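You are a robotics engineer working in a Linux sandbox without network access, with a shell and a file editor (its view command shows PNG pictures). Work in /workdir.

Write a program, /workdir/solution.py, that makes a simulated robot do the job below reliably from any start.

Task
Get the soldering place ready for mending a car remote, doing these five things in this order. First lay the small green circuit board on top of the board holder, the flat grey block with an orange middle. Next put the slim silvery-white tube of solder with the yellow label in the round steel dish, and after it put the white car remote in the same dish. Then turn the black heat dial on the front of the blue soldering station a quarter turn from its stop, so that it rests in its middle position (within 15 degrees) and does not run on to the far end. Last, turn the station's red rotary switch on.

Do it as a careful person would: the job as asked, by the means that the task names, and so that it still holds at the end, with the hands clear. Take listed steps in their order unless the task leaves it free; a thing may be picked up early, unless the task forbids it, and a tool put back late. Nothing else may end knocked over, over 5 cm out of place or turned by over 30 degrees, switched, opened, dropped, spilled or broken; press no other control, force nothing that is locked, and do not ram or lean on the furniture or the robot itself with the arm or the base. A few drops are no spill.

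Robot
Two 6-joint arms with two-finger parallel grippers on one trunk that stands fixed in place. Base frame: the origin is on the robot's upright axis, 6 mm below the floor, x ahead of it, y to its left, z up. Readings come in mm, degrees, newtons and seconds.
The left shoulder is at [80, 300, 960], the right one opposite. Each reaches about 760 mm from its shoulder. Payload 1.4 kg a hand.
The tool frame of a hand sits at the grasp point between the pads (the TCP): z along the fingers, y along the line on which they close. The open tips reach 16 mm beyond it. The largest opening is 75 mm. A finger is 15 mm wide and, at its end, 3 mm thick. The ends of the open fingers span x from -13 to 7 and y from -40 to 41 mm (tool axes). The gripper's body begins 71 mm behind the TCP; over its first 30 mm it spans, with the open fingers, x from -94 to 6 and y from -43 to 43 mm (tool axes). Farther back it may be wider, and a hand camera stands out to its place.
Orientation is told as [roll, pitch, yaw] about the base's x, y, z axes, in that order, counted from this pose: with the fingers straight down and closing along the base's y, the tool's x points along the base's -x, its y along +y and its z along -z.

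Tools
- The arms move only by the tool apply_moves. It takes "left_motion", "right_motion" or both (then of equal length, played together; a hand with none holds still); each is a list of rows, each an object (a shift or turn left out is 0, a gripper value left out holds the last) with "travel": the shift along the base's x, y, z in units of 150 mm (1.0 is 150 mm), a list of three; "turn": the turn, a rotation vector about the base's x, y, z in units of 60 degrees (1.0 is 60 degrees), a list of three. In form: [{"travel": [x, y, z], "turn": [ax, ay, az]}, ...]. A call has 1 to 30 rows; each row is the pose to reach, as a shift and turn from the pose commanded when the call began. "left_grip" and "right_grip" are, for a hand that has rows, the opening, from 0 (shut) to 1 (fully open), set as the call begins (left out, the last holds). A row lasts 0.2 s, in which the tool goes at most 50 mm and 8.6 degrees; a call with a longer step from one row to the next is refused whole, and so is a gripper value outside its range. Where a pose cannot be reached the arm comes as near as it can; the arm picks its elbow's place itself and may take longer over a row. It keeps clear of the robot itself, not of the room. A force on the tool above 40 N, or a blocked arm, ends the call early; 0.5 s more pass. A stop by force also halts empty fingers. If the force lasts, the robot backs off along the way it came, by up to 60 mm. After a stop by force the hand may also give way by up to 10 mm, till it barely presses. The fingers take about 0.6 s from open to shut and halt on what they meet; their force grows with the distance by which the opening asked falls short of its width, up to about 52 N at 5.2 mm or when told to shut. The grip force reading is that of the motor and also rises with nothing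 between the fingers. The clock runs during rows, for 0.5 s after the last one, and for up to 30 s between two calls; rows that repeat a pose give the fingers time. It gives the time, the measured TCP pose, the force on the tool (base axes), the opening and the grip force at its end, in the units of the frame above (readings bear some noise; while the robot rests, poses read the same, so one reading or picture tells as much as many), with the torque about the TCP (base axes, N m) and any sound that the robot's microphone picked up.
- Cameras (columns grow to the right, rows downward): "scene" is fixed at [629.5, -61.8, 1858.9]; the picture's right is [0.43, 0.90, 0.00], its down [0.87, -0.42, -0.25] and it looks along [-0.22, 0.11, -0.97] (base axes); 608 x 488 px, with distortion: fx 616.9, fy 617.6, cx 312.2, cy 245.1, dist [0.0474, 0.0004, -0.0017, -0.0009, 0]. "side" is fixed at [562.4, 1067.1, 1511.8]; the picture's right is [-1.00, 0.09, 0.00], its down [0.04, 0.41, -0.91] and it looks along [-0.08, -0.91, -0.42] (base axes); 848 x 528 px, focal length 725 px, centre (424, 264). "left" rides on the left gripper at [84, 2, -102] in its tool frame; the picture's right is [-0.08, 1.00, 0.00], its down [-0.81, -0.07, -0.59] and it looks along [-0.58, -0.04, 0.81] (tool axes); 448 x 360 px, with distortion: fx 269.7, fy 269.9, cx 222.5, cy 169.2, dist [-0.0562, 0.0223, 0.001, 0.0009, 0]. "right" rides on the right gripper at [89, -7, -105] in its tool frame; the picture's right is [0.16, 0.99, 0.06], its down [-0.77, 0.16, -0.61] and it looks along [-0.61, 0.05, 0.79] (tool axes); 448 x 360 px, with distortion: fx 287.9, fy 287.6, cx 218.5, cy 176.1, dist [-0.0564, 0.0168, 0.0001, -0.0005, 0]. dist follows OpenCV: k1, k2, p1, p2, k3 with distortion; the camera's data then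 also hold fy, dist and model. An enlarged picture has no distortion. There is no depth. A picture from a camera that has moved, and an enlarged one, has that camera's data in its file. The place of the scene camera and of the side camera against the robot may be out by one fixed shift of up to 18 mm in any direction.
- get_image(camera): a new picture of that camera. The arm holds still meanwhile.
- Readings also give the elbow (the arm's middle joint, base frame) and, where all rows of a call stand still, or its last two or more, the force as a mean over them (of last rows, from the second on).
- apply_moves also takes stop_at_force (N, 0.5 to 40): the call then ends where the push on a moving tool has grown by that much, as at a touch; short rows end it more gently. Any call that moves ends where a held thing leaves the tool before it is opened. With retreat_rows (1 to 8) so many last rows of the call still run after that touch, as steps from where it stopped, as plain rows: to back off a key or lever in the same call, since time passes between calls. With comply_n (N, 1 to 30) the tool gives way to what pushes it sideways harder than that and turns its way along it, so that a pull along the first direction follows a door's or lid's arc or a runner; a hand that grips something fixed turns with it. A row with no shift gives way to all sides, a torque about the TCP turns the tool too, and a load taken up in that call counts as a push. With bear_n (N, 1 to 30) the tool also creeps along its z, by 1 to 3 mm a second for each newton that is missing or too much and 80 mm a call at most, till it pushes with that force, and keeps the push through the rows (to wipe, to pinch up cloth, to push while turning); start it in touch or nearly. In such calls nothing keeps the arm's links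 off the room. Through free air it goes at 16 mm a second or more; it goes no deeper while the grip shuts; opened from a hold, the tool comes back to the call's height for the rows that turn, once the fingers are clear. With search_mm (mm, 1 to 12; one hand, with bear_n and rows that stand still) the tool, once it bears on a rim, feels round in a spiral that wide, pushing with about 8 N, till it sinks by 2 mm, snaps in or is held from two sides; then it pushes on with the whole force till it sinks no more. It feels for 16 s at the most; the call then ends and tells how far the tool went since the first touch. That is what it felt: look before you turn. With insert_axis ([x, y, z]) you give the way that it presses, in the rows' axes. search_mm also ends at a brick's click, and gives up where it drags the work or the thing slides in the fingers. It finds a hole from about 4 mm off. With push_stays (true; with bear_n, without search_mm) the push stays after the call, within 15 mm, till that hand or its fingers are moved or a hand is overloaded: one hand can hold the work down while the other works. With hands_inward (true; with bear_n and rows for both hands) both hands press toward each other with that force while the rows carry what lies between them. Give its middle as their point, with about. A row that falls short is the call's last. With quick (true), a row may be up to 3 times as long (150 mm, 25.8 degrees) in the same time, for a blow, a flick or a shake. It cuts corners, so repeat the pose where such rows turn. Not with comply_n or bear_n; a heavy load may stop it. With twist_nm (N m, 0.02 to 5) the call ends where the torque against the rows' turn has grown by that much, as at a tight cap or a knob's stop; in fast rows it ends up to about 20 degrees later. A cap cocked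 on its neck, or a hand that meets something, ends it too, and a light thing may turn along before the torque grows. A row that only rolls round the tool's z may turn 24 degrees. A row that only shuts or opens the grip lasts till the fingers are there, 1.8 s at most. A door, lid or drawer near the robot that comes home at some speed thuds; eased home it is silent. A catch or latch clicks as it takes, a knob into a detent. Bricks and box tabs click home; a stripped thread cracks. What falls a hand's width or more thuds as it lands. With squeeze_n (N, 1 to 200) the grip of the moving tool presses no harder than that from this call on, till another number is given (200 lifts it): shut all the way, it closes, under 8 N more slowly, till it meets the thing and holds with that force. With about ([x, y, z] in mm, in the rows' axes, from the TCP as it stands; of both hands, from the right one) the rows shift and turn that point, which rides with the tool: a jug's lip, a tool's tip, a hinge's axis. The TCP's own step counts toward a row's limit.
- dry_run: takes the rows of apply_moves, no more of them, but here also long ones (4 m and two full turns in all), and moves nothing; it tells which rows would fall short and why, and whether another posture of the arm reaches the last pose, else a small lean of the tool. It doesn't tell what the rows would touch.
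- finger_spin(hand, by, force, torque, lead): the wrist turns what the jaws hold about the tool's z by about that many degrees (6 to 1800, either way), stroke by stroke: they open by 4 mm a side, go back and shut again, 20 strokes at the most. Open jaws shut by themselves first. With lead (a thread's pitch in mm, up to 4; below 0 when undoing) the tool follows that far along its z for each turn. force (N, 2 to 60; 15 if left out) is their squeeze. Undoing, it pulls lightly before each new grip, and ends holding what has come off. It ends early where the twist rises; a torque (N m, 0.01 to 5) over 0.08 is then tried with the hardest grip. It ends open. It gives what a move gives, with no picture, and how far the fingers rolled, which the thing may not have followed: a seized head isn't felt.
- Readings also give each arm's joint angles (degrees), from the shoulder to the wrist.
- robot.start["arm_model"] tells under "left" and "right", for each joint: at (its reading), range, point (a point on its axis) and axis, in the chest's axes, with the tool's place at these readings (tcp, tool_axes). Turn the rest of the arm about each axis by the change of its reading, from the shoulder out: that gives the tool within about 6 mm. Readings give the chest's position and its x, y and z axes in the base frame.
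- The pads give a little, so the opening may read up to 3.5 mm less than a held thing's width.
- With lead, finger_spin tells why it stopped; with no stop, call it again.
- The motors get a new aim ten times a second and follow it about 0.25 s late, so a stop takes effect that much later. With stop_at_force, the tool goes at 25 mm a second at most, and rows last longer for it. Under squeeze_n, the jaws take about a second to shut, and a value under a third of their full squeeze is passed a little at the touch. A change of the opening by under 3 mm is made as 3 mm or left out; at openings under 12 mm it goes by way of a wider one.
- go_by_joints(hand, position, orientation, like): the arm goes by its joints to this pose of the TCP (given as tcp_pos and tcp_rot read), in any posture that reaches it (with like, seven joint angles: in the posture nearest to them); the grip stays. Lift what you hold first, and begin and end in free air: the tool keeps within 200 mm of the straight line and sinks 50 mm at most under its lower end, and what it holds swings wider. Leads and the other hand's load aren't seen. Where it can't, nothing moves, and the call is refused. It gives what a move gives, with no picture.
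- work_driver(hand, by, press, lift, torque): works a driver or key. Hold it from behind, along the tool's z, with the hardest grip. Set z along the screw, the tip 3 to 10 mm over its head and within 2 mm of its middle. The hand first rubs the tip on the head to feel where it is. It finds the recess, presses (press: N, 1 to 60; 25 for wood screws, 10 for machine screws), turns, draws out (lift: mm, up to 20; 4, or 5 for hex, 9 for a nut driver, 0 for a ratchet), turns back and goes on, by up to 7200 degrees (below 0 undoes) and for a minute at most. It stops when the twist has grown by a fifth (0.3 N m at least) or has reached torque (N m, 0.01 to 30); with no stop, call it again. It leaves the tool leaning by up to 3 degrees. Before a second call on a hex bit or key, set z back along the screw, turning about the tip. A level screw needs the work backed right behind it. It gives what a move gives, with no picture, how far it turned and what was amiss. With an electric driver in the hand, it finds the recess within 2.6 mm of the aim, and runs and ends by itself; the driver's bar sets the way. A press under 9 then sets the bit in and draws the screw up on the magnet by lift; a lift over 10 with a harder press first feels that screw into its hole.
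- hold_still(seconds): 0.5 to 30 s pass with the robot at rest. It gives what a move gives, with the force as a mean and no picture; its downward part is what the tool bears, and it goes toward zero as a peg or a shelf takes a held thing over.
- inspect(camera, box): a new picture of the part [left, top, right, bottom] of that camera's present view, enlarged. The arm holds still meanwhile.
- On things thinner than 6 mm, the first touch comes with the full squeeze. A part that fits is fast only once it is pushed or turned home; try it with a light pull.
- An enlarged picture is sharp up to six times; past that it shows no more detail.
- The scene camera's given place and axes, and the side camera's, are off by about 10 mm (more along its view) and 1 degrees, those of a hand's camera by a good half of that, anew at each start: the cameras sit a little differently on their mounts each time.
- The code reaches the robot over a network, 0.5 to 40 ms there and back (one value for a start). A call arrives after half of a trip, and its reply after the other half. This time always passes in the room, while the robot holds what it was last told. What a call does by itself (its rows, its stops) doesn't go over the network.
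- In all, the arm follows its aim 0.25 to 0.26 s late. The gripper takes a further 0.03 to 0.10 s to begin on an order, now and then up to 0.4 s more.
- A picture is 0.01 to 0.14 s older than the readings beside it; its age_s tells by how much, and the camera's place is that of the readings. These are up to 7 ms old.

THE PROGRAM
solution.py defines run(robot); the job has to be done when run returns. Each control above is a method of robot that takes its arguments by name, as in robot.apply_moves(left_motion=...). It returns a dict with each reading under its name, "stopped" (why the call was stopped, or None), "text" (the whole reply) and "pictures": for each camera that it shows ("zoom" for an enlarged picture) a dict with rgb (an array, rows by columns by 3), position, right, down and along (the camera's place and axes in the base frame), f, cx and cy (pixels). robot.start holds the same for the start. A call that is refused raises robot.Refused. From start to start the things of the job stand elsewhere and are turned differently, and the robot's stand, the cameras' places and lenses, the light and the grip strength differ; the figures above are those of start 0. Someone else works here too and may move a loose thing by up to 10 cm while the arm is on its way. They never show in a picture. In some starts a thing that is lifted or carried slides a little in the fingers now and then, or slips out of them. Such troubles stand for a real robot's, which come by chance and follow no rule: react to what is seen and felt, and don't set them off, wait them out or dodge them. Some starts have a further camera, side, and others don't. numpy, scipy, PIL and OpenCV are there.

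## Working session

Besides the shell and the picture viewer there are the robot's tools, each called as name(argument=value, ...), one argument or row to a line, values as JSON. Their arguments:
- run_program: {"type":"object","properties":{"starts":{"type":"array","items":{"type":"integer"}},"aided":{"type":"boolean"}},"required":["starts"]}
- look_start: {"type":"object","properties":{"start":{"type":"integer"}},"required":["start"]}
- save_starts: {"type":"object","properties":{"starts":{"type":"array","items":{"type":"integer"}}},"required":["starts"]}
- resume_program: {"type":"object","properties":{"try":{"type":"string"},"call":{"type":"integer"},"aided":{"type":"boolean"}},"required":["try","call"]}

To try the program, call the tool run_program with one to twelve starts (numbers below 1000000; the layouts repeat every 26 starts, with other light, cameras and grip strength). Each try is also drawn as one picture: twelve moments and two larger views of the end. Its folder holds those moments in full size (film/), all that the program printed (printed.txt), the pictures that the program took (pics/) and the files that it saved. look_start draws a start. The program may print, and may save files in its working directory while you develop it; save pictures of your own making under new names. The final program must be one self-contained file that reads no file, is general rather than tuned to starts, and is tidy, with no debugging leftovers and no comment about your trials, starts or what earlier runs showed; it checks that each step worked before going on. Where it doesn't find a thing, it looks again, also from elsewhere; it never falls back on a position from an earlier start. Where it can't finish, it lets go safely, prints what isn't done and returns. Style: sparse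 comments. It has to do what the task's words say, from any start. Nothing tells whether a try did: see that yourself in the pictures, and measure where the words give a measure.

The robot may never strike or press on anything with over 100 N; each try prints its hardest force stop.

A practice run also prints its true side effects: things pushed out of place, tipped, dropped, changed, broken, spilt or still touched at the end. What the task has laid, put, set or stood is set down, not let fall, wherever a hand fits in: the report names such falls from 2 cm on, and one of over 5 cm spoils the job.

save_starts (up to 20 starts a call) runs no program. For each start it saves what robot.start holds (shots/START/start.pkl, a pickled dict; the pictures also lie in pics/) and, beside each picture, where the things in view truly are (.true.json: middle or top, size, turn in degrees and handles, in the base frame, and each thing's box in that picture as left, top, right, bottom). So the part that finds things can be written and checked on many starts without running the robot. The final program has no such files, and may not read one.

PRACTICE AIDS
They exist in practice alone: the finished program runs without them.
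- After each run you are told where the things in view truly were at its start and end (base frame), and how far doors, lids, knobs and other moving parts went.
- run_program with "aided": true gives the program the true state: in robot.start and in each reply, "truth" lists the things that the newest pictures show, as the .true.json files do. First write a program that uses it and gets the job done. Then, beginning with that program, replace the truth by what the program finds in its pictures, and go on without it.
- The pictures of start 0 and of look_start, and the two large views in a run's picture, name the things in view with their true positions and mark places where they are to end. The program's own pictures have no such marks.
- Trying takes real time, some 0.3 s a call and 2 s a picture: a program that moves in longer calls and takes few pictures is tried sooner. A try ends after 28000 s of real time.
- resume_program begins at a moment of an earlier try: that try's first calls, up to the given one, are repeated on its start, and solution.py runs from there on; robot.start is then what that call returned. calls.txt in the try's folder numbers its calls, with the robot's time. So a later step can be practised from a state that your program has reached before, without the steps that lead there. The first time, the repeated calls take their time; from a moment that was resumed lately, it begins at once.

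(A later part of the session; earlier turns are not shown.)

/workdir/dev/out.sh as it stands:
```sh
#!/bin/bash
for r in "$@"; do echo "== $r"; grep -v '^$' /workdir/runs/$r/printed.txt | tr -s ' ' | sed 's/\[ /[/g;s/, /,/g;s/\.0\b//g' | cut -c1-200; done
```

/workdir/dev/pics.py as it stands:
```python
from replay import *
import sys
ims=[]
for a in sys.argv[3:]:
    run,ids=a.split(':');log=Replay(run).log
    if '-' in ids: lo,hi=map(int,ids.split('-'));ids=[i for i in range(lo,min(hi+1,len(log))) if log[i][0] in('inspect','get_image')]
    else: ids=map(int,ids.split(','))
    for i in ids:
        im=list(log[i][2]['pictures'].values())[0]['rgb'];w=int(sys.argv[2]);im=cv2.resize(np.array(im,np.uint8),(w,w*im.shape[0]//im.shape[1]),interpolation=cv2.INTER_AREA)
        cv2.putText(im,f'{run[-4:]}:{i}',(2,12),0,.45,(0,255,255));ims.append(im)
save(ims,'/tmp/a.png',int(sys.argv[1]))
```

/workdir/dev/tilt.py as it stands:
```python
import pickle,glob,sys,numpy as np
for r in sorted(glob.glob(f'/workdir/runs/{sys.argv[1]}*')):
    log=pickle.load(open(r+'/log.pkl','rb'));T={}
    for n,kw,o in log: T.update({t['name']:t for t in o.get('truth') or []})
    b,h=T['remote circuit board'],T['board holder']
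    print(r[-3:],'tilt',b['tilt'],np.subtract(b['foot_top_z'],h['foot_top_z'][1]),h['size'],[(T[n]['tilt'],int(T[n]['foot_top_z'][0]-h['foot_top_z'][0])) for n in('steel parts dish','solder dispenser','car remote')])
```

run_program(
  starts=[160,168,164,180,170,174,167,169,173,175],
  aided=true,
)

```text
start 160: the program ran to its end; ended at 385 s after 232 calls; force stops 0; side effects: none; picture: runs/025_start160/film.png
truly, at the start (base frame, mm): remote circuit board middle [424.0, -105.0, 906.0], turned 81.0 degrees; board holder middle [492.0, -327.0, 915.0], turned 89.0 degrees; solder dispenser middle [527.0, -136.0, 912.0], turned 2.0 degrees; steel parts dish middle [603.0, 69.0, 927.0], turned -51.0 degrees; car remote middle [415.0, 33.0, 911.0], turned 146.0 degrees; soldering heat dial middle [730.0, 25.0, 934.0], turned to 0.0 degrees (shut 0.0, open 180.0); soldering station switch middle [729.0, -33.0, 934.0], turned to 0.0 degrees (shut 0.0, open 90.0); grimy lock cylinder middle [500.0, 254.0, 920.0], turned -55.0 degrees; grimy lock cylinder middle [556.0, 219.0, 920.0], turned 22.0 degrees; service bench drivers drawer middle [561.0, 353.0, 794.0], slid to 0.0 (shut 0.0, open 320.0); service bench pliers drawer middle [548.0, -392.0, 794.0], slid to 0.0 (shut 0.0, open 320.0); ultrasonic start key middle [543.0, 470.0, 974.0], slid to -0.0 (shut 0.0, open 3.0); iron rest middle [675.0, -242.0, 933.0], turned -91.0 degrees; soldering iron middle [675.0, -257.0, 953.0], turned -91.0 degrees; soldering iron lead middle [619.0, 15.0, 911.0]
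truly, at the end (base frame, mm): remote circuit board middle [490.0, -325.0, 924.0], turned 89.0 degrees; board holder middle [492.0, -327.0, 915.0], turned 89.0 degrees; solder dispenser middle [605.0, 51.0, 929.0], turned 3.0 degrees; steel parts dish middle [601.0, 69.0, 929.0], turned -59.0 degrees; car remote middle [602.0, 89.0, 931.0], turned -179.0 degrees; soldering heat dial middle [730.0, 25.0, 934.0], turned to 90.0 degrees (shut 0.0, open 180.0); soldering station switch middle [729.0, -33.0, 934.0], turned to 90.0 degrees (shut 0.0, open 90.0); ultrasonic start key middle [543.0, 470.0, 974.0], slid to -0.0 (shut 0.0, open 3.0); grimy lock cylinder middle [500.0, 254.0, 920.0], turned -55.0 degrees; service bench pliers drawer middle [548.0, -392.0, 794.0], slid to 0.0 (shut 0.0, open 320.0); ultrasonic cleaner lid middle [663.0, 528.0, 1059.0], turned to -0.0 degrees (shut 0.0, open 95.0); grimy lock cylinder middle [556.0, 219.0, 920.0], turned 22.0 degrees
truly, parts that move: soldering heat dial turns from 0 (shut) to 180 (open) degrees: 0 at the start, 0 to 90 on the way, 90 at the end; soldering station switch turns from 0 (shut) to 90 (open) degrees: 0 at the start, 0 to 90 on the way, 90 at the end; service bench drivers drawer slides from 0 (shut) to 320 (open) mm: 0 at the start, 0 to 0 on the way, 0 at the end; service bench pliers drawer slides from 0 (shut) to 320 (open) mm: 0 at the start, 0 to 0 on the way, 0 at the end; ultrasonic start key slides from 0 (shut) to 3 (open) mm: -0 at the start, -0 to -0 on the way, -0 at the end; ultrasonic cleaner lid turns from 0 (shut) to 95 (open) degrees: -0 at the start, -0 to -0 on the way, -0 at the end; strike five drawer slides from 0 (shut) to 110 (open) mm: 0 at the start, 0 to 0 on the way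, 0 at the end

start 168: the program ran to its end; ended at 401 s after 239 calls; force stops 0; side effects: none; picture: runs/025_start168/film.png
truly, at the start (base frame, mm): remote circuit board middle [427.0, -289.0, 897.0], turned -165.0 degrees; board holder middle [514.0, -408.0, 907.0], turned 68.0 degrees; solder dispenser middle [575.0, -215.0, 904.0], turned -75.0 degrees; steel parts dish middle [558.0, -30.0, 917.0], turned -100.0 degrees; car remote middle [422.0, 90.0, 902.0], turned 0.0 degrees; soldering heat dial middle [731.0, -8.0, 926.0], turned to 0.0 degrees (shut 0.0, open 180.0); soldering station switch middle [728.0, -66.0, 926.0], turned to 0.0 degrees (shut 0.0, open 90.0); grimy lock cylinder middle [453.0, 299.0, 912.0], turned 30.0 degrees; grimy lock cylinder middle [583.0, 278.0, 912.0], turned 94.0 degrees; service bench drivers drawer middle [573.0, 325.0, 785.0], slid to 0.0 (shut 0.0, open 320.0); ultrasonic start key middle [560.0, 444.0, 966.0], slid to -0.0 (shut 0.0, open 3.0); service bench pliers drawer middle [534.0, -419.0, 785.0], slid to 0.0 (shut 0.0, open 320.0); drill press guard middle [542.0, -833.0, 1001.0], turned to 0.0 degrees (shut 0.0, open 110.0); soldering iron lead middle [613.0, -21.0, 903.0]
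truly, at the end (base frame, mm): remote circuit board middle [515.0, -408.0, 917.0], turned 68.0 degrees; board holder middle [514.0, -408.0, 907.0], turned 68.0 degrees; solder dispenser middle [545.0, -43.0, 920.0], turned -24.0 degrees; steel parts dish middle [546.0, -31.0, 920.0], turned -109.0 degrees; car remote middle [534.0, -66.0, 917.0], turned -23.0 degrees; soldering heat dial middle [731.0, -10.0, 926.0], turned to 90.4 degrees (shut 0.0, open 180.0); soldering station switch middle [729.0, -68.0, 926.0], turned to 90.0 degrees (shut 0.0, open 90.0); grimy lock cylinder middle [453.0, 299.0, 912.0], turned 30.0 degrees; ultrasonic start key middle [560.0, 444.0, 966.0], slid to -0.0 (shut 0.0, open 3.0); service bench pliers drawer middle [534.0, -419.0, 785.0], slid to 0.0 (shut 0.0, open 320.0); grimy lock cylinder middle [583.0, 278.0, 912.0], turned 94.0 degrees
truly, parts that move: soldering heat dial turns from 0 (shut) to 180 (open) degrees: 0 at the start, 0 to 90.5 on the way, 90.4 at the end; soldering station switch turns from 0 (shut) to 90 (open) degrees: 0 at the start, 0 to 90 on the way, 90 at the end; service bench drivers drawer slides from 0 (shut) to 320 (open) mm: 0 at the start, 0 to 0 on the way, 0 at the end; ultrasonic start key slides from 0 (shut) to 3 (open) mm: -0 at the start, -0 to -0 on the way, -0 at the end; service bench pliers drawer slides from 0 (shut) to 320 (open) mm: 0 at the start, 0 to 0 on the way, 0 at the end; drill press guard turns from 0 (shut) to 110 (open) degrees: 0 at the start, 0 to 0 on the way, 0 at the end; ultrasonic cleaner lid turns from 0 (shut) to 95 (open) degrees: -0 at the start, -0 to -0 on the way, -0 at the end; drill press chuck turns from 0 (shut) to 360 (open) degrees: 0 at the start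, 0 to 0 on the way, 0 at the end

start 164: the program ran to its end; ended at 304 s after 189 calls; force stops 0; side effects: none; picture: runs/025_start164/film.png
truly, at the start (base frame, mm): remote circuit board middle [395.0, -152.0, 902.0], turned 59.0 degrees; board holder middle [430.0, -260.0, 912.0], turned 162.0 degrees; solder dispenser middle [433.0, -30.0, 909.0], turned -25.0 degrees; steel parts dish middle [540.0, 185.0, 923.0], turned -81.0 degrees; car remote middle [439.0, 53.0, 908.0], turned -104.0 degrees; soldering heat dial middle [732.0, 65.0, 931.0], turned to 0.0 degrees (shut 0.0, open 180.0); soldering station switch middle [728.0, 7.0, 931.0], turned to 0.0 degrees (shut 0.0, open 90.0); grimy lock cylinder middle [485.0, 411.0, 917.0], turned 52.0 degrees; service bench pliers drawer middle [524.0, -340.0, 790.0], slid to 0.0 (shut 0.0, open 320.0); grimy lock cylinder middle [608.0, 346.0, 917.0], turned 47.0 degrees; service bench drivers drawer middle [583.0, 403.0, 790.0], slid to 0.0 (shut 0.0, open 320.0); iron rest middle [661.0, -198.0, 930.0], turned -94.0 degrees; soldering iron middle [660.0, -213.0, 950.0], turned -95.0 degrees; soldering iron lead middle [629.0, 59.0, 908.0]
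truly, at the end (base frame, mm): remote circuit board middle [429.0, -260.0, 921.0], turned -18.0 degrees; board holder middle [430.0, -260.0, 912.0], turned 162.0 degrees; solder dispenser middle [540.0, 198.0, 923.0], turned 1.0 degrees; steel parts dish middle [540.0, 185.0, 922.0], turned -81.0 degrees; car remote middle [544.0, 158.0, 922.0], turned 2.0 degrees; soldering heat dial middle [732.0, 65.0, 931.0], turned to 90.0 degrees (shut 0.0, open 180.0); soldering station switch middle [727.0, 8.0, 931.0], turned to 90.0 degrees (shut 0.0, open 90.0); grimy lock cylinder middle [485.0, 411.0, 917.0], turned 52.0 degrees; drill press guard middle [521.0, -754.0, 1006.0], turned to 0.0 degrees (shut 0.0, open 110.0); service bench pliers drawer middle [524.0, -340.0, 790.0], slid to 0.0 (shut 0.0, open 320.0); grimy lock cylinder middle [608.0, 346.0, 917.0], turned 47.0 degrees; drill press chuck middle [577.0, -753.0, 1123.0], turned to 0.0 degrees (shut 0.0, open 360.0)
truly, parts that move: soldering heat dial turns from 0 (shut) to 180 (open) degrees: 0 at the start, 0 to 90 on the way, 90 at the end; soldering station switch turns from 0 (shut) to 90 (open) degrees: 0 at the start, 0 to 90 on the way, 90 at the end; service bench pliers drawer slides from 0 (shut) to 320 (open) mm: 0 at the start, 0 to 0 on the way, 0 at the end; service bench drivers drawer slides from 0 (shut) to 320 (open) mm: 0 at the start, 0 to 0 on the way, 0 at the end; drill press guard turns from 0 (shut) to 110 (open) degrees: 0 at the start, 0 to 0 on the way, 0 at the end; drill press chuck turns from 0 (shut) to 360 (open) degrees: 0 at the start, 0 to 0 on the way, 0 at the end; ultrasonic cleaner lid turns from 0 (shut) to 95 (open) degrees: -0 at the start, -0 to -0 on the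 way, -0 at the end; ultrasonic start key slides from 0 (shut) to 3 (open) mm: -0 at the start, -0 to -0 on the way, -0 at the end

start 180: the program ran to its end; ended at 301 s after 188 calls; force stops 0; side effects: none; picture: runs/025_start180/film.png
truly, at the start (base frame, mm): remote circuit board middle [404.0, -110.0, 909.0], turned 48.0 degrees; board holder middle [537.0, -296.0, 919.0], turned 13.0 degrees; solder dispenser middle [547.0, -88.0, 915.0], turned 171.0 degrees; steel parts dish middle [492.0, 124.0, 928.0], turned 8.0 degrees; car remote middle [433.0, 0.0, 914.0], turned 26.0 degrees; soldering heat dial middle [708.0, 32.0, 937.0], turned to 0.0 degrees (shut 0.0, open 180.0); soldering station switch middle [711.0, -26.0, 937.0], turned to 0.0 degrees (shut 0.0, open 90.0); ultrasonic start key middle [489.0, 462.0, 977.0], slid to -0.0 (shut 0.0, open 3.0); service bench pliers drawer middle [557.0, -398.0, 797.0], slid to 0.0 (shut 0.0, open 320.0); sponge middle [409.0, 708.0, 924.0]; grimy lock cylinder middle [466.0, 258.0, 923.0], turned -12.0 degrees; ultrasonic cleaner lid middle [603.0, 529.0, 1062.0], turned to -0.0 degrees (shut 0.0, open 95.0); iron rest middle [673.0, -238.0, 936.0], turned -87.0 degrees; service bench drivers drawer middle [514.0, 346.0, 797.0], slid to 0.0 (shut 0.0, open 320.0); soldering iron middle [674.0, -253.0, 956.0], turned -87.0 degrees; grimy lock cylinder middle [557.0, 260.0, 923.0], turned 3.0 degrees
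truly, at the end (base frame, mm): remote circuit board middle [537.0, -295.0, 929.0], turned 13.0 degrees; board holder middle [537.0, -296.0, 919.0], turned 13.0 degrees; solder dispenser middle [501.0, 112.0, 929.0], turned -137.0 degrees; steel parts dish middle [492.0, 124.0, 928.0], turned 8.0 degrees; car remote middle [473.0, 144.0, 928.0], turned 44.0 degrees; soldering heat dial middle [708.0, 32.0, 937.0], turned to 90.2 degrees (shut 0.0, open 180.0); soldering station switch middle [711.0, -26.0, 937.0], turned to 90.0 degrees (shut 0.0, open 90.0); ultrasonic start key middle [489.0, 462.0, 977.0], slid to -0.0 (shut 0.0, open 3.0); grimy lock cylinder middle [466.0, 258.0, 923.0], turned -12.0 degrees; ultrasonic cleaner lid middle [603.0, 529.0, 1062.0], turned to -0.0 degrees (shut 0.0, open 95.0); grimy lock cylinder middle [557.0, 260.0, 923.0], turned 3.0 degrees; service bench pliers drawer middle [557.0, -398.0, 797.0], slid to 0.0 (shut 0.0, open 320.0)
truly, parts that move: soldering heat dial turns from 0 (shut) to 180 (open) degrees: 0 at the start, 0 to 90.3 on the way, 90.2 at the end; soldering station switch turns from 0 (shut) to 90 (open) degrees: 0 at the start, 0 to 90 on the way, 90 at the end; ultrasonic start key slides from 0 (shut) to 3 (open) mm: -0 at the start, -0 to -0 on the way, -0 at the end; service bench pliers drawer slides from 0 (shut) to 320 (open) mm: 0 at the start, 0 to 0 on the way, 0 at the end; ultrasonic cleaner lid turns from 0 (shut) to 95 (open) degrees: -0 at the start, -0 to -0 on the way, -0 at the end; service bench drivers drawer slides from 0 (shut) to 320 (open) mm: 0 at the start, 0 to 0 on the way, 0 at the end; shell one drawer slides from 0 (shut) to 110 (open) mm: 0 at the start, 0 to 0 on the way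, 0 at the end; shell two drawer slides from 0 (shut) to 110 (open) mm: 0 at the start, 0 to 0 on the way, 0 at the end

start 170: the program ran to its end; ended at 385 s after 230 calls; force stops 0; side effects: none; picture: runs/025_start170/film.png
truly, at the start (base frame, mm): remote circuit board middle [426.0, -251.0, 907.0], turned -95.0 degrees; board holder middle [502.0, -320.0, 916.0], turned -22.0 degrees; solder dispenser middle [500.0, -149.0, 913.0], turned 143.0 degrees; steel parts dish middle [554.0, 62.0, 926.0], turned 177.0 degrees; car remote middle [430.0, 26.0, 912.0], turned -23.0 degrees; soldering heat dial middle [719.0, 48.0, 935.0], turned to 0.0 degrees (shut 0.0, open 180.0); soldering station switch middle [719.0, -10.0, 935.0], turned to 0.0 degrees (shut 0.0, open 90.0); grimy lock cylinder middle [423.0, 382.0, 921.0], turned 47.0 degrees; grimy lock cylinder middle [554.0, 279.0, 921.0], turned 7.0 degrees; service bench drivers drawer middle [540.0, 371.0, 795.0], slid to 0.0 (shut 0.0, open 320.0); service bench pliers drawer middle [547.0, -374.0, 795.0], slid to 0.0 (shut 0.0, open 320.0); iron rest middle [671.0, -220.0, 934.0], turned -89.0 degrees; soldering iron middle [671.0, -235.0, 954.0], turned -89.0 degrees; soldering iron lead middle [602.0, 31.0, 912.0]
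truly, at the end (base frame, mm): remote circuit board middle [502.0, -320.0, 925.0], turned 158.0 degrees; board holder middle [502.0, -320.0, 916.0], turned -22.0 degrees; solder dispenser middle [563.0, 66.0, 932.0], turned 116.0 degrees; steel parts dish middle [553.0, 58.0, 930.0], turned 173.0 degrees; car remote middle [530.0, 48.0, 929.0], turned -61.0 degrees; soldering heat dial middle [718.0, 45.0, 935.0], turned to 88.7 degrees (shut 0.0, open 180.0); soldering station switch middle [720.0, -12.0, 935.0], turned to 90.0 degrees (shut 0.0, open 90.0); grimy lock cylinder middle [423.0, 382.0, 921.0], turned 47.0 degrees; grimy lock cylinder middle [554.0, 279.0, 921.0], turned 7.0 degrees; service bench pliers drawer middle [547.0, -374.0, 795.0], slid to 0.0 (shut 0.0, open 320.0)
truly, parts that move: soldering heat dial turns from 0 (shut) to 180 (open) degrees: 0 at the start, 0 to 88.7 on the way, 88.7 at the end; soldering station switch turns from 0 (shut) to 90 (open) degrees: 0 at the start, 0 to 90 on the way, 90 at the end; service bench drivers drawer slides from 0 (shut) to 320 (open) mm: 0 at the start, 0 to 0 on the way, 0 at the end; service bench pliers drawer slides from 0 (shut) to 320 (open) mm: 0 at the start, 0 to 0 on the way, 0 at the end; ultrasonic cleaner lid turns from 0 (shut) to 95 (open) degrees: -0 at the start, -0 to -0 on the way, -0 at the end; ultrasonic start key slides from 0 (shut) to 3 (open) mm: -0 at the start, -0 to -0 on the way, -0 at the end; shell three drawer slides from 0 (shut) to 110 (open) mm: 0 at the start, 0 to 0 on the way, 0 at the end; strike five drawer slides from 0 (shut) to 110 (open) mm: 0 at the start, 0 to 0 on the way, 0 at the end

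start 174: the program ran to its end; ended at 581 s after 345 calls; force stops 0; side effects: none; picture: runs/025_start174/film.png
truly, at the start (base frame, mm): remote circuit board middle [479.0, 9.0, 902.0], turned -17.0 degrees; board holder middle [582.0, -256.0, 912.0], turned 55.0 degrees; solder dispenser middle [580.0, -2.0, 909.0], turned -23.0 degrees; steel parts dish middle [621.0, 259.0, 925.0], turned 129.0 degrees; car remote middle [480.0, 103.0, 908.0], turned 115.0 degrees; soldering heat dial middle [768.0, 220.0, 931.0], turned to 0.0 degrees (shut 0.0, open 180.0); soldering station switch middle [773.0, 163.0, 931.0], turned to 0.0 degrees (shut 0.0, open 90.0); service bench pliers drawer middle [631.0, -214.0, 790.0], slid to 0.0 (shut 0.0, open 320.0); grimy lock cylinder middle [535.0, 479.0, 917.0], turned 21.0 degrees; grimy lock cylinder middle [606.0, 440.0, 917.0], turned -10.0 degrees; soldering iron lead middle [652.0, 187.0, 908.0]; service bench drivers drawer middle [564.0, 528.0, 790.0], slid to 0.0 (shut 0.0, open 320.0); iron rest middle [742.0, -51.0, 930.0], turned -85.0 degrees; soldering iron middle [743.0, -66.0, 950.0], turned -85.0 degrees
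truly, at the end (base frame, mm): remote circuit board middle [582.0, -256.0, 922.0], turned 55.0 degrees; board holder middle [582.0, -256.0, 912.0], turned 55.0 degrees; solder dispenser middle [626.0, 267.0, 927.0], turned -5.0 degrees; steel parts dish middle [622.0, 260.0, 925.0], turned 124.0 degrees; car remote middle [629.0, 232.0, 923.0], turned 175.0 degrees; soldering heat dial middle [768.0, 218.0, 931.0], turned to 90.5 degrees (shut 0.0, open 180.0); soldering station switch middle [774.0, 160.0, 931.0], turned to 90.0 degrees (shut 0.0, open 90.0); grimy lock cylinder middle [535.0, 479.0, 917.0], turned 21.0 degrees; grimy lock cylinder middle [606.0, 440.0, 917.0], turned -10.0 degrees; service bench drivers drawer middle [564.0, 528.0, 790.0], slid to 0.0 (shut 0.0, open 320.0)
truly, parts that move: soldering heat dial turns from 0 (shut) to 180 (open) degrees: 0 at the start, 0 to 90.6 on the way, 90.5 at the end; soldering station switch turns from 0 (shut) to 90 (open) degrees: 0 at the start, 0 to 90 on the way, 90 at the end; service bench pliers drawer slides from 0 (shut) to 320 (open) mm: 0 at the start, 0 to 0 on the way, 0 at the end; service bench drivers drawer slides from 0 (shut) to 320 (open) mm: 0 at the start, 0 to 0 on the way, 0 at the end; drill press guard turns from 0 (shut) to 110 (open) degrees: 0 at the start, 0 to 0 on the way, 0 at the end; ultrasonic cleaner lid turns from 0 (shut) to 95 (open) degrees: -0 at the start, -0 to -0 on the way, -0 at the end; drill press chuck turns from 0 (shut) to 360 (open) degrees: 0 at the start, 0 to 0 on the way, 0 at the end; ultrasonic start key slides from 0 (shut) to 3 (open) mm: -0 at the start, -0 to -0 on the way, -0 at the end

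start 167: the program ran to its end; ended at 368 s after 223 calls; force stops 0; side effects: none; picture: runs/025_start167/film.png
truly, at the start (base frame, mm): remote circuit board middle [416.0, -195.0, 905.0], turned -78.0 degrees; board holder middle [547.0, -337.0, 914.0], turned -170.0 degrees; solder dispenser middle [442.0, -34.0, 911.0], turned -132.0 degrees; steel parts dish middle [538.0, 137.0, 924.0], turned -99.0 degrees; car remote middle [385.0, 130.0, 910.0], turned 107.0 degrees; soldering heat dial middle [697.0, 136.0, 933.0], turned to 0.0 degrees (shut 0.0, open 180.0); soldering station switch middle [701.0, 78.0, 933.0], turned to 0.0 degrees (shut 0.0, open 90.0); grimy lock cylinder middle [448.0, 340.0, 919.0], turned 8.0 degrees; grimy lock cylinder middle [450.0, 447.0, 919.0], turned 39.0 degrees; service bench pliers drawer middle [551.0, -296.0, 792.0], slid to 0.0 (shut 0.0, open 320.0); service bench drivers drawer middle [500.0, 448.0, 792.0], slid to 0.0 (shut 0.0, open 320.0); soldering iron lead middle [584.0, 112.0, 910.0]; ultrasonic start key middle [473.0, 564.0, 973.0], slid to -0.0 (shut 0.0, open 3.0); iron rest middle [666.0, -135.0, 932.0], turned -86.0 degrees; soldering iron middle [667.0, -150.0, 952.0], turned -86.0 degrees
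truly, at the end (base frame, mm): remote circuit board middle [547.0, -339.0, 924.0], turned 10.0 degrees; board holder middle [547.0, -337.0, 914.0], turned -170.0 degrees; solder dispenser middle [543.0, 138.0, 929.0], turned -76.0 degrees; steel parts dish middle [539.0, 141.0, 928.0], turned -101.0 degrees; car remote middle [505.0, 131.0, 930.0], turned 109.0 degrees; soldering heat dial middle [697.0, 136.0, 933.0], turned to 88.9 degrees (shut 0.0, open 180.0); soldering station switch middle [701.0, 78.0, 933.0], turned to 89.5 degrees (shut 0.0, open 90.0); ultrasonic start key middle [473.0, 564.0, 973.0], slid to -0.0 (shut 0.0, open 3.0); grimy lock cylinder middle [450.0, 447.0, 919.0], turned 39.0 degrees; grimy lock cylinder middle [448.0, 340.0, 919.0], turned 8.0 degrees; service bench drivers drawer middle [500.0, 448.0, 792.0], slid to 0.0 (shut 0.0, open 320.0); ultrasonic cleaner lid middle [587.0, 632.0, 1058.0], turned to -0.0 degrees (shut 0.0, open 95.0); drill press guard middle [608.0, -706.0, 1008.0], turned to 0.0 degrees (shut 0.0, open 110.0)
truly, parts that move: soldering heat dial turns from 0 (shut) to 180 (open) degrees: 0 at the start, 0 to 88.9 on the way, 88.9 at the end; soldering station switch turns from 0 (shut) to 90 (open) degrees: 0 at the start, 0 to 89.5 on the way, 89.5 at the end; service bench pliers drawer slides from 0 (shut) to 320 (open) mm: 0 at the start, 0 to 0 on the way, 0 at the end; service bench drivers drawer slides from 0 (shut) to 320 (open) mm: 0 at the start, 0 to 0 on the way, 0 at the end; ultrasonic start key slides from 0 (shut) to 3 (open) mm: -0 at the start, -0 to -0 on the way, -0 at the end; ultrasonic cleaner lid turns from 0 (shut) to 95 (open) degrees: -0 at the start, -0 to -0 on the way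, -0 at the end; drill press guard turns from 0 (shut) to 110 (open) degrees: 0 at the start, 0 to 0 on the way, 0 at the end; drill press chuck turns from 0 (shut) to 360 (open) degrees: 0 at the start, 0 to 0 on the way, 0 at the end

start 169: the program ran to its end; ended at 424 s after 258 calls; force stops 0; side effects: none; picture: runs/025_start169/film.png
truly, at the start (base frame, mm): remote circuit board middle [429.0, -159.0, 902.0], turned 39.0 degrees; board holder middle [597.0, -144.0, 912.0], turned 94.0 degrees; solder dispenser middle [532.0, -6.0, 908.0], turned -37.0 degrees; steel parts dish middle [563.0, 259.0, 925.0], turned -10.0 degrees; car remote middle [414.0, 230.0, 907.0], turned 171.0 degrees; soldering heat dial middle [717.0, 177.0, 930.0], turned to 0.0 degrees (shut 0.0, open 180.0); soldering station switch middle [721.0, 119.0, 930.0], turned to 0.0 degrees (shut 0.0, open 90.0); grimy lock cylinder middle [412.0, 478.0, 916.0], turned 15.0 degrees; service bench pliers drawer middle [570.0, -254.0, 790.0], slid to 0.0 (shut 0.0, open 320.0); grimy lock cylinder middle [573.0, 393.0, 916.0], turned 75.0 degrees; service bench drivers drawer middle [519.0, 489.0, 790.0], slid to 0.0 (shut 0.0, open 320.0); soldering iron lead middle [601.0, 152.0, 907.0]; ultrasonic start key middle [492.0, 605.0, 970.0], slid to -0.0 (shut 0.0, open 3.0); iron rest middle [685.0, -94.0, 929.0], turned -86.0 degrees; soldering iron middle [686.0, -109.0, 949.0], turned -86.0 degrees
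truly, at the end (base frame, mm): remote circuit board middle [599.0, -146.0, 921.0], turned 94.0 degrees; board holder middle [597.0, -144.0, 912.0], turned 94.0 degrees; solder dispenser middle [594.0, 287.0, 924.0], turned 0.0 degrees; steel parts dish middle [591.0, 272.0, 924.0], turned -11.0 degrees; car remote middle [593.0, 247.0, 926.0], turned -180.0 degrees; soldering heat dial middle [709.0, 174.0, 930.0], turned to 88.8 degrees (shut 0.0, open 180.0); soldering station switch middle [718.0, 116.0, 930.0], turned to 89.9 degrees (shut 0.0, open 90.0); grimy lock cylinder middle [412.0, 478.0, 916.0], turned 15.0 degrees; ultrasonic start key middle [492.0, 605.0, 970.0], slid to -0.0 (shut 0.0, open 3.0); grimy lock cylinder middle [573.0, 393.0, 916.0], turned 75.0 degrees; ultrasonic cleaner lid middle [606.0, 673.0, 1055.0], turned to -0.0 degrees (shut 0.0, open 95.0); drill press guard middle [628.0, -664.0, 1005.0], turned to 0.0 degrees (shut 0.0, open 110.0)
truly, parts that move: soldering heat dial turns from 0 (shut) to 180 (open) degrees: 0 at the start, 0 to 88.8 on the way, 88.8 at the end; soldering station switch turns from 0 (shut) to 90 (open) degrees: 0 at the start, 0 to 90 on the way, 89.9 at the end; service bench pliers drawer slides from 0 (shut) to 320 (open) mm: 0 at the start, 0 to 0 on the way, 0 at the end; service bench drivers drawer slides from 0 (shut) to 320 (open) mm: 0 at the start, 0 to 0 on the way, 0 at the end; ultrasonic start key slides from 0 (shut) to 3 (open) mm: -0 at the start, -0 to -0 on the way, -0 at the end; ultrasonic cleaner lid turns from 0 (shut) to 95 (open) degrees: -0 at the start, -0 to -0 on the way, -0 at the end; drill press guard turns from 0 (shut) to 110 (open) degrees: 0 at the start, 0 to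 0 on the way, 0 at the end; drill press chuck turns from 0 (shut) to 360 (open) degrees: 0 at the start, 0 to 0 on the way, 0 at the end

start 173: the program ran to its end; ended at 418 s after 253 calls; force stops 0; side effects: none; picture: runs/025_start173/film.png
truly, at the start (base frame, mm): remote circuit board middle [421.0, -50.0, 907.0], turned -102.0 degrees; board holder middle [397.0, -261.0, 916.0], turned 107.0 degrees; solder dispenser middle [506.0, -96.0, 913.0], turned -132.0 degrees; steel parts dish middle [621.0, 201.0, 929.0], turned -142.0 degrees; car remote middle [423.0, 98.0, 912.0], turned -89.0 degrees; soldering heat dial middle [732.0, 126.0, 935.0], turned to 0.0 degrees (shut 0.0, open 180.0); soldering station switch middle [726.0, 68.0, 935.0], turned to 0.0 degrees (shut 0.0, open 90.0); grimy lock cylinder middle [461.0, 440.0, 921.0], turned 26.0 degrees; drill press guard middle [501.0, -689.0, 1010.0], turned to 0.0 degrees (shut 0.0, open 110.0); grimy lock cylinder middle [624.0, 407.0, 921.0], turned 54.0 degrees; soldering iron lead middle [620.0, 125.0, 912.0]; drill press chuck middle [557.0, -689.0, 1128.0], turned to 0.0 degrees (shut 0.0, open 360.0); ultrasonic start key middle [583.0, 585.0, 975.0], slid to -0.0 (shut 0.0, open 3.0); service bench drivers drawer middle [590.0, 466.0, 794.0], slid to 0.0 (shut 0.0, open 320.0); service bench pliers drawer middle [514.0, -275.0, 794.0], slid to 0.0 (shut 0.0, open 320.0); drill press feed middle [551.0, -749.0, 1165.0], slid to -0.0 (shut 0.0, open 85.0)
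truly, at the end (base frame, mm): remote circuit board middle [395.0, -262.0, 926.0], turned 107.0 degrees; board holder middle [397.0, -261.0, 916.0], turned 107.0 degrees; solder dispenser middle [639.0, 235.0, 931.0], turned -2.0 degrees; steel parts dish middle [637.0, 230.0, 930.0], turned -145.0 degrees; car remote middle [637.0, 195.0, 927.0], turned 0.0 degrees; soldering heat dial middle [704.0, 130.0, 935.0], turned to 89.0 degrees (shut 0.0, open 180.0); soldering station switch middle [698.0, 72.0, 935.0], turned to 88.6 degrees (shut 0.0, open 90.0); grimy lock cylinder middle [461.0, 440.0, 921.0], turned 26.0 degrees; drill press guard middle [501.0, -689.0, 1010.0], turned to 0.0 degrees (shut 0.0, open 110.0); ultrasonic start key middle [583.0, 585.0, 975.0], slid to -0.0 (shut 0.0, open 3.0); drill press chuck middle [557.0, -689.0, 1128.0], turned to 0.0 degrees (shut 0.0, open 360.0); drill press feed middle [551.0, -749.0, 1165.0], slid to -0.0 (shut 0.0, open 85.0); lock cylinder middle [375.0, -891.0, 921.0], turned -6.0 degrees; grimy lock cylinder middle [624.0, 407.0, 921.0], turned 54.0 degrees
truly, parts that move: soldering heat dial turns from 0 (shut) to 180 (open) degrees: 0 at the start, 0 to 89 on the way, 89 at the end; soldering station switch turns from 0 (shut) to 90 (open) degrees: 0 at the start, 0 to 88.6 on the way, 88.6 at the end; drill press guard turns from 0 (shut) to 110 (open) degrees: 0 at the start, 0 to 0 on the way, 0 at the end; drill press chuck turns from 0 (shut) to 360 (open) degrees: 0 at the start, 0 to 0 on the way, 0 at the end; ultrasonic start key slides from 0 (shut) to 3 (open) mm: -0 at the start, -0 to -0 on the way, -0 at the end; service bench drivers drawer slides from 0 (shut) to 320 (open) mm: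 0 at the start, 0 to 0 on the way, 0 at the end; service bench pliers drawer slides from 0 (shut) to 320 (open) mm: 0 at the start, 0 to 0 on the way, 0 at the end; drill press feed slides from 0 (shut) to 85 (open) mm: -0 at the start, -0 to -0 on the way, -0 at the end

start 175: the program ran to its end; ended at 521 s after 313 calls; force stops 0; side effects: none; picture: runs/025_start175/film.png
truly, at the start (base frame, mm): remote circuit board middle [597.0, -178.0, 910.0], turned -4.0 degrees; board holder middle [596.0, -281.0, 919.0], turned 121.0 degrees; solder dispenser middle [589.0, -45.0, 916.0], turned -32.0 degrees; steel parts dish middle [568.0, 152.0, 931.0], turned 65.0 degrees; car remote middle [498.0, -41.0, 915.0], turned -41.0 degrees; soldering heat dial middle [801.0, 82.0, 938.0], turned to 0.0 degrees (shut 0.0, open 180.0); soldering station switch middle [804.0, 25.0, 938.0], turned to 0.0 degrees (shut 0.0, open 90.0); service bench pliers drawer middle [649.0, -347.0, 797.0], slid to 0.0 (shut 0.0, open 320.0); grimy lock cylinder middle [611.0, 365.0, 924.0], turned 79.0 degrees; service bench drivers drawer middle [608.0, 397.0, 797.0], slid to 0.0 (shut 0.0, open 320.0); iron rest middle [766.0, -188.0, 937.0], turned -87.0 degrees; soldering iron middle [767.0, -203.0, 957.0], turned -87.0 degrees
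truly, at the end (base frame, mm): remote circuit board middle [597.0, -282.0, 930.0], turned -59.0 degrees; board holder middle [596.0, -281.0, 919.0], turned 121.0 degrees; solder dispenser middle [572.0, 168.0, 930.0], turned -2.0 degrees; steel parts dish middle [569.0, 158.0, 929.0], turned 65.0 degrees; car remote middle [578.0, 127.0, 929.0], turned 2.0 degrees; soldering heat dial middle [791.0, 83.0, 938.0], turned to 90.0 degrees (shut 0.0, open 180.0); soldering station switch middle [798.0, 26.0, 938.0], turned to 90.0 degrees (shut 0.0, open 90.0); grimy lock cylinder middle [611.0, 365.0, 924.0], turned 79.0 degrees
truly, parts that move: soldering heat dial turns from 0 (shut) to 180 (open) degrees: 0 at the start, 0 to 90 on the way, 90 at the end; soldering station switch turns from 0 (shut) to 90 (open) degrees: 0 at the start, 0 to 90 on the way, 90 at the end; service bench pliers drawer slides from 0 (shut) to 320 (open) mm: 0 at the start, 0 to 0 on the way, 0 at the end; service bench drivers drawer slides from 0 (shut) to 320 (open) mm: 0 at the start, 0 to 0 on the way, 0 at the end; ultrasonic cleaner lid turns from 0 (shut) to 95 (open) degrees: -0 at the start, -0 to -0 on the way, -0 at the end; shell two drawer slides from 0 (shut) to 110 (open) mm: 0 at the start, 0 to 0 on the way, 0 at the end; shell three drawer slides from 0 (shut) to 110 (open) mm: 0 at the start, 0 to 0 on the way, 0 at the end; chip two drawer slides from 0 (shut) to 110 (open) mm: 0 at the start, 0 to 0 on the way, 0 at the end
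```

```bash
cd /workdir; python3 dev/tilt.py 025 2>&1 | cut -c1-150; for r in runs/025*; do dev/out.sh ${r#runs/} | grep -E '==|!!|stroke|pinch|worked|rubbed|CRASH|Gave| at ' | grep -v 'heard: click' | sed -E 's/\[\(([-0-9]+,[0-9]+)\).*\(([-0-9]+,[0-9]+)\)\]/\1>\2/; s/(worked [^]]*\]).*/\1/; s/heat //; s/red //' | tr '\n' ';' | cut -c1-900; echo; done
```

```text
160 tilt 0 [-2.  1.] [103.0, 86.0, 21.0] [(5, -5), (5, 14), (5, 18)]
164 tilt 0 [-3.  0.] [98.0, 78.0, 22.0] [(1, 0), (1, 14), (1, 14)]
167 tilt 0 [-3.  0.] [96.0, 85.0, 22.0] [(5, -4), (5, 14), (5, 17)]
168 tilt 0 [-3.  0.] [96.0, 78.0, 23.0] [(4, -3), (4, 15), (4, 12)]
169 tilt 0 [-3.  0.] [99.0, 83.0, 23.0] [(4, -3), (4, 14), (4, 17)]
170 tilt 0 [-3.  0.] [105.0, 75.0, 21.0] [(5, -4), (5, 13), (5, 14)]
173 tilt 0 [-3.  0.] [98.0, 84.0, 22.0] [(5, -5), (5, 17), (5, 13)]
174 tilt 0 [-3.  0.] [96.0, 80.0, 23.0] [(5, -5), (5, 17), (5, 13)]
175 tilt 4 [-3.  3.] [95.0, 79.0, 22.0] [(0, 0), (0, 14), (0, 14)]
180 tilt 0 [-3.  0.] [105.0, 79.0, 23.0] [(0, 0), (0, 14), (0, 14)]
== 025_start160; rubbed [0. 0.6 0.6]; stroke left dial ends 94 -15,21>0,27; at [1.5 -1.5 -0.8] j3 71.6; pinched 27 [1. 0.3 -0.5]; worked 25.8 [-4.1 -2.5 -1.5]; stroke left switch ends 126 5,24>-10,24; at [0.4 -0.5 0.1] j3 50.5; pinched 35.9 [-0. -0.2 0.5]; worked 32.5 [-5. -0.7 -1.5];

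== 025_start164; rubbed [-0.3 0.2 1.9]; stroke left dial ends 108 -5,22>0,28; at [0.3 2.8 0.7] j3 69.4; pinched 28.7 [0.4 -0.6 0.6]; worked 27.4 [-1.2 -3. -0.1]; stroke left switch ends 101 10,22>-5,27; at [1.2 -1.3 -0.3] j3 57.8; pinched 36 [0.7 -0.2 0. ]; worked 33.7 [-5.2 -2.5 -2.5];

== 025_start167; rubbed [-0.3 -1.8 1.6]; stroke left dial 24 -15,31>0,16; at [0.1 -1.9 -0.4] j3 58.6; pinched 9.1 [0.3 -1.8 -0.3]; worked 9.1 [-3.8 -0.6 -0.5]; stroke left switch 21 -10,31>-10,16; at [4.3 -3.1 -1.6] j3 40.1; pinched 11.5 [3.9 -3. -0.8]; worked 12.2 [-0.2 5.4 -2.9];

== 025_start168; rubbed [-0.4 -1. 2.3]; stroke right dial ends 167 10,21>15,24; at [-0.3 -2.7 -2. ] j3 45.1; pinched 27.4 [-1. -0.4 -1.5]; worked 23 [-4.3 2.1 12.6]; stroke right switch ends 72 0,18>10,28; at [-0.6 -1.8 0.2] j3 53.7; pinched 35.3 [-0.5 0.1 0.3]; worked 35.3 [1.6 -2.1 -1.9];

== 025_start169; rubbed [1.2 -0.8 2.2]; stroke left dial 6 0,34>0,34; at [0.4 -1.7 -0.5] j3 51; pinched 7 [0.5 -0.7 -0.2]; worked 7 [-0.5 2.4 1.6]; stroke left dial 13 20,33>20,19; at [-4. -3.3 -2.2] j3 53; pinched 9.2 [-5.3 -0.9 -5.2]; worked 10.5 [-0.4 -4.6 -1.1]; stroke left switch 7 15,33>15,18; at [1.8 -1.6 -1.9] j3 48.3; pinched 10.5 [3.6 -1.9 -1. ]; worked 12.6 [-3.8 2.7 -1.8]; stroke left switch 9 10,16>10,16; at [-1.2 0.5 -2.3] j3 79.8; pinched 12.6 [-1.2 1. -2.1]; worked 12.4 [0.7 -3.9 0.9];

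== 025_start170; rubbed [-0.8 0.6 1.3]; stroke left dial 19 -10,31>5,19; at [-1.2 -0.4 -1.2] j3 39.8; pinched 9.2 [-1.6 -0. 0.3]; worked 9.9 [-0.7 -2.4 -2.5]; stroke left switch ends 82 -10,18>0,25; at [0. -2.5 -0.7] j3 71.6; pinched 34 [1. -2.4 -1.1]; worked 33.1 [-2.6 -3.6 -0.6];

== 025_start173; rubbed [-2. 0. 1.]; stroke left dial 41 0,33>0,33; at [-0. -1.7 -0.9] j3 31.1; pinched 7 [-0.3 -2. -1.8]; worked 7 [-3.9 1.2 -1.8]; stroke left dial 8 15,31>20,18; at [0.3 -0.4 -1.5] j3 40; pinched 7.7 [0.3 1.3 -1.6]; worked 8.4 [1. -0.4 -0.4]; stroke left switch 10 0,31>5,16; at [-0.7 1.4 -0.7] j3 40; pinched 9.9 [-0.2 -1.3 -0.4]; worked 11.7 [-0. -1.1 -2.3];

== 025_start174; rubbed [1. -1.3 1.9]; stroke left dial 28 -10,34>15,18; at [-0.5 3.2 -0.1] j3 32.9; pinched 0 [1.8 2.3 0.1]; stroke left dial 108 -10,34>15,18; at [-0.5 2.9 -0.1] j3 34; pinched 0 [6. 3.1 2.2]; stroke left dial 188 -10,34>15,18; at [-0.7 2. 0.4] j3 31.4; pinched 0 [3.3 4.3 1. ]; stroke left dial 67 -5,34>-5,34; at [-1.3 1.2 -0.6] j3 29.5; pinched 0 [-0.1 5.1 -0.9]; stroke left dial ends 92 0,15>0,33; at [0.7 0.3 0. ] j3 83.2; pinched 26.5 [0.6 -1.1 0.3]; worked 25.6 [2.9 1.2 1.3]; stroke left switch ends 95 -5,18>-5,30; at [1.2 1.2 0.3] j3 76.1; pinched 33.4 [1.1 0.5 0.4]; worked 32.5 [0.1 2.1 -0.6];

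== 025_start175; rubbed [-0.7 0.4 2.2]; stroke left dial ends 151 15,12>15,12; at [-2.5 -1. -0.9] j3 39.5; pinched 25.4 [-2.5 -2.5 -0.7]; !! 167 stopped in row 5 (left hand): the held thing left the tool; the commanded pose is now the ; worked 0 [55.5 -17.2 26.6]; stroke left dial ends 190 15,12>15,12; at [1. -3. -1.7] j3 56.6; pinched 25.4 [0.3 -4.2 -1.8]; !! 197 stopped in row 5 (left hand): the held thing left the tool; the commanded pose is now the ; worked 0 [19.1 -7.4 44.5]; stroke left dial ends 80 -5,18>0,30; at [0.9 -0.3 0.5] j3 73.6; pinched 28.1 [0.4 -0.6 0.4]; worked 26.5 [2.1 -6. 3.2]; stroke left switch ends 83 -5,18>-5,27; at [1. -1.7 -1.1] j3 68.8; pinched 35.5 [1.1 0. -1. ]; worked 33.9 [-1.9 -4.2 1.5]; stroke left switch 3 5,12>5,12; at [1. -1.5 -1.3] j3 73.5; pinched 10.9 [1.5 -1.2 -1.7]; worked 10.9 [-3. -7.9 2.9];

== 025_start180; rubbed [-0.1 0.4 2.1]; stroke left dial ends 98 0,21>-5,31; at [0.7 0.4 -1. ] j3 76.8; pinched 28.1 [1.3 -0.5 -1.1]; worked 25.7 [-4.3 -2.1 -1.4]; stroke right switch ends 66 0,16>10,27; at [-0.6 -0.8 -0.3] j3 52.3; pinched 35.4 [-1. 0.3 -0.4]; worked 35.4 [1.4 -0.1 0.6];
```

View /workdir/runs/025_start168/film.png

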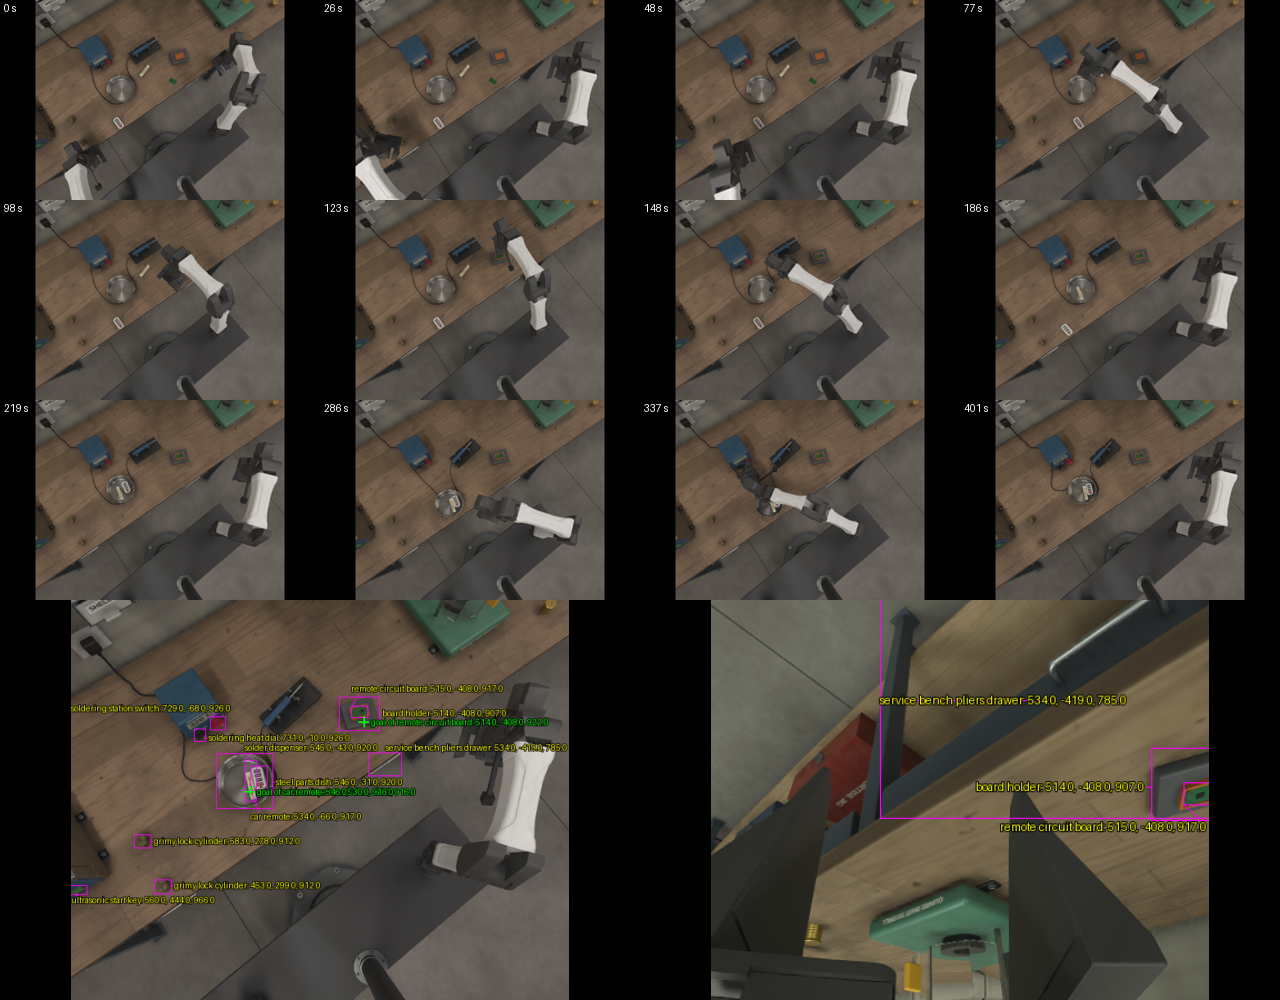

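```bash
cd /workdir; dev/out.sh 025_start174 | sed -n '/^scene/p;/checkpoint 3/,/checkpoint 4/p' | grep -v haul | cut -c1-130 | head -34; cd dev; python3 pics.py 4 320 025_start174:130-175
```

```text
scene [-10.5 3.2 -8.6 -0.4 0.2 1.6 12.7] 2
checkpoint 3 129
 displaced [0. 0.] [-1. 0.] [762. 239. 943.] 8 [(0,[777,221,931],5),(0,[783,164,931],5)]
room 289 [50. 87. 0.] [0. 0. 0.]
shift steel dish [50. 87. 0.] cost 3
 confirm steel dish 0.92 [0.9 -1.7 0. ] 0
 shut 2.5 [2.9 -1.3 1.6]
 fit steel dish 0.95 [655.39 351.74 912.67] 0 [150. 150.] [-1.5 -5.5 0. ]
 displaced [49. 81.] [-1. 0.] [762. 239. 943.] 8 [(0,[777,221,931],5),(0,[783,164,931],5)]
room 128 [0. 0. 0.] [0. 0. 0.]
 stroke left heat dial 28 [(-10,34),(-10,33),(-5,31),(0,28),(5,25),(10,24),(15,22),(15,21),(15,19),(15,18),(15,18)]
 sight heat dial [-0.1 3. 2.4] 1 [0.66 0.84]
 sight heat dial [-0. 0.4 -0.9] 1 [0.76 0.76]
 settle [0.5 2.5 3.9]
 at [-0.5 3.2 -0.1] j3 32.9
 pinched 0 [1.8 2.3 0.1]
 sight heat dial [0.1 -0.1 1.2] 1 [0.73 0.83]
 displaced [49. 81.] [-1. 0.] [763. 239. 943.] 8 [(0,[777,221,931],5),(0,[783,164,931],5)]
room 208 [0. 0. 0.] [0. 0. 0.]
 stroke left heat dial 108 [(-10,34),(-10,33),(-5,31),(0,28),(5,25),(10,24),(15,22),(15,21),(15,21),(15,19),(15,18)]
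 sight heat dial [-0. 2.2 2.5] 1 [0.66 0.86]
 sight heat dial [-0. 0.6 -1.1] 1 [0.78 0.77]
 at [-0.5 2.9 -0.1] j3 34
 pinched 0 [6. 3.1 2.2]
 sight heat dial [0.1 -0.3 1.3] 1 [0.77 0.82]
 displaced [49. 81.] [-1. 0.] [763. 239. 943.] 8 [(0,[777,221,931],5),(0,[783,164,931],5)]
room 288 [0. 0. 0.] [0. 0. 0.]
 stroke left heat dial 188 [(-10,34),(-10,33),(-5,31),(0,28),(5,25),(10,24),(15,22),(15,21),(15,21),(15,19),(15,18)]
 sight heat dial [0. 1.2 1.7] 1 [0.66 0.88]
 sight heat dial [-0. 0.7 -0.5] 1 [0.78 0.78]
 settle [-0.2 2. 4.2]
 at [-0.7 2. 0.4] j3 31.4
 pinched 0 [3.3 4.3 1. ]
 sight heat dial [0.1 -0.6 1.2] 1 [0.77 0.82]
```

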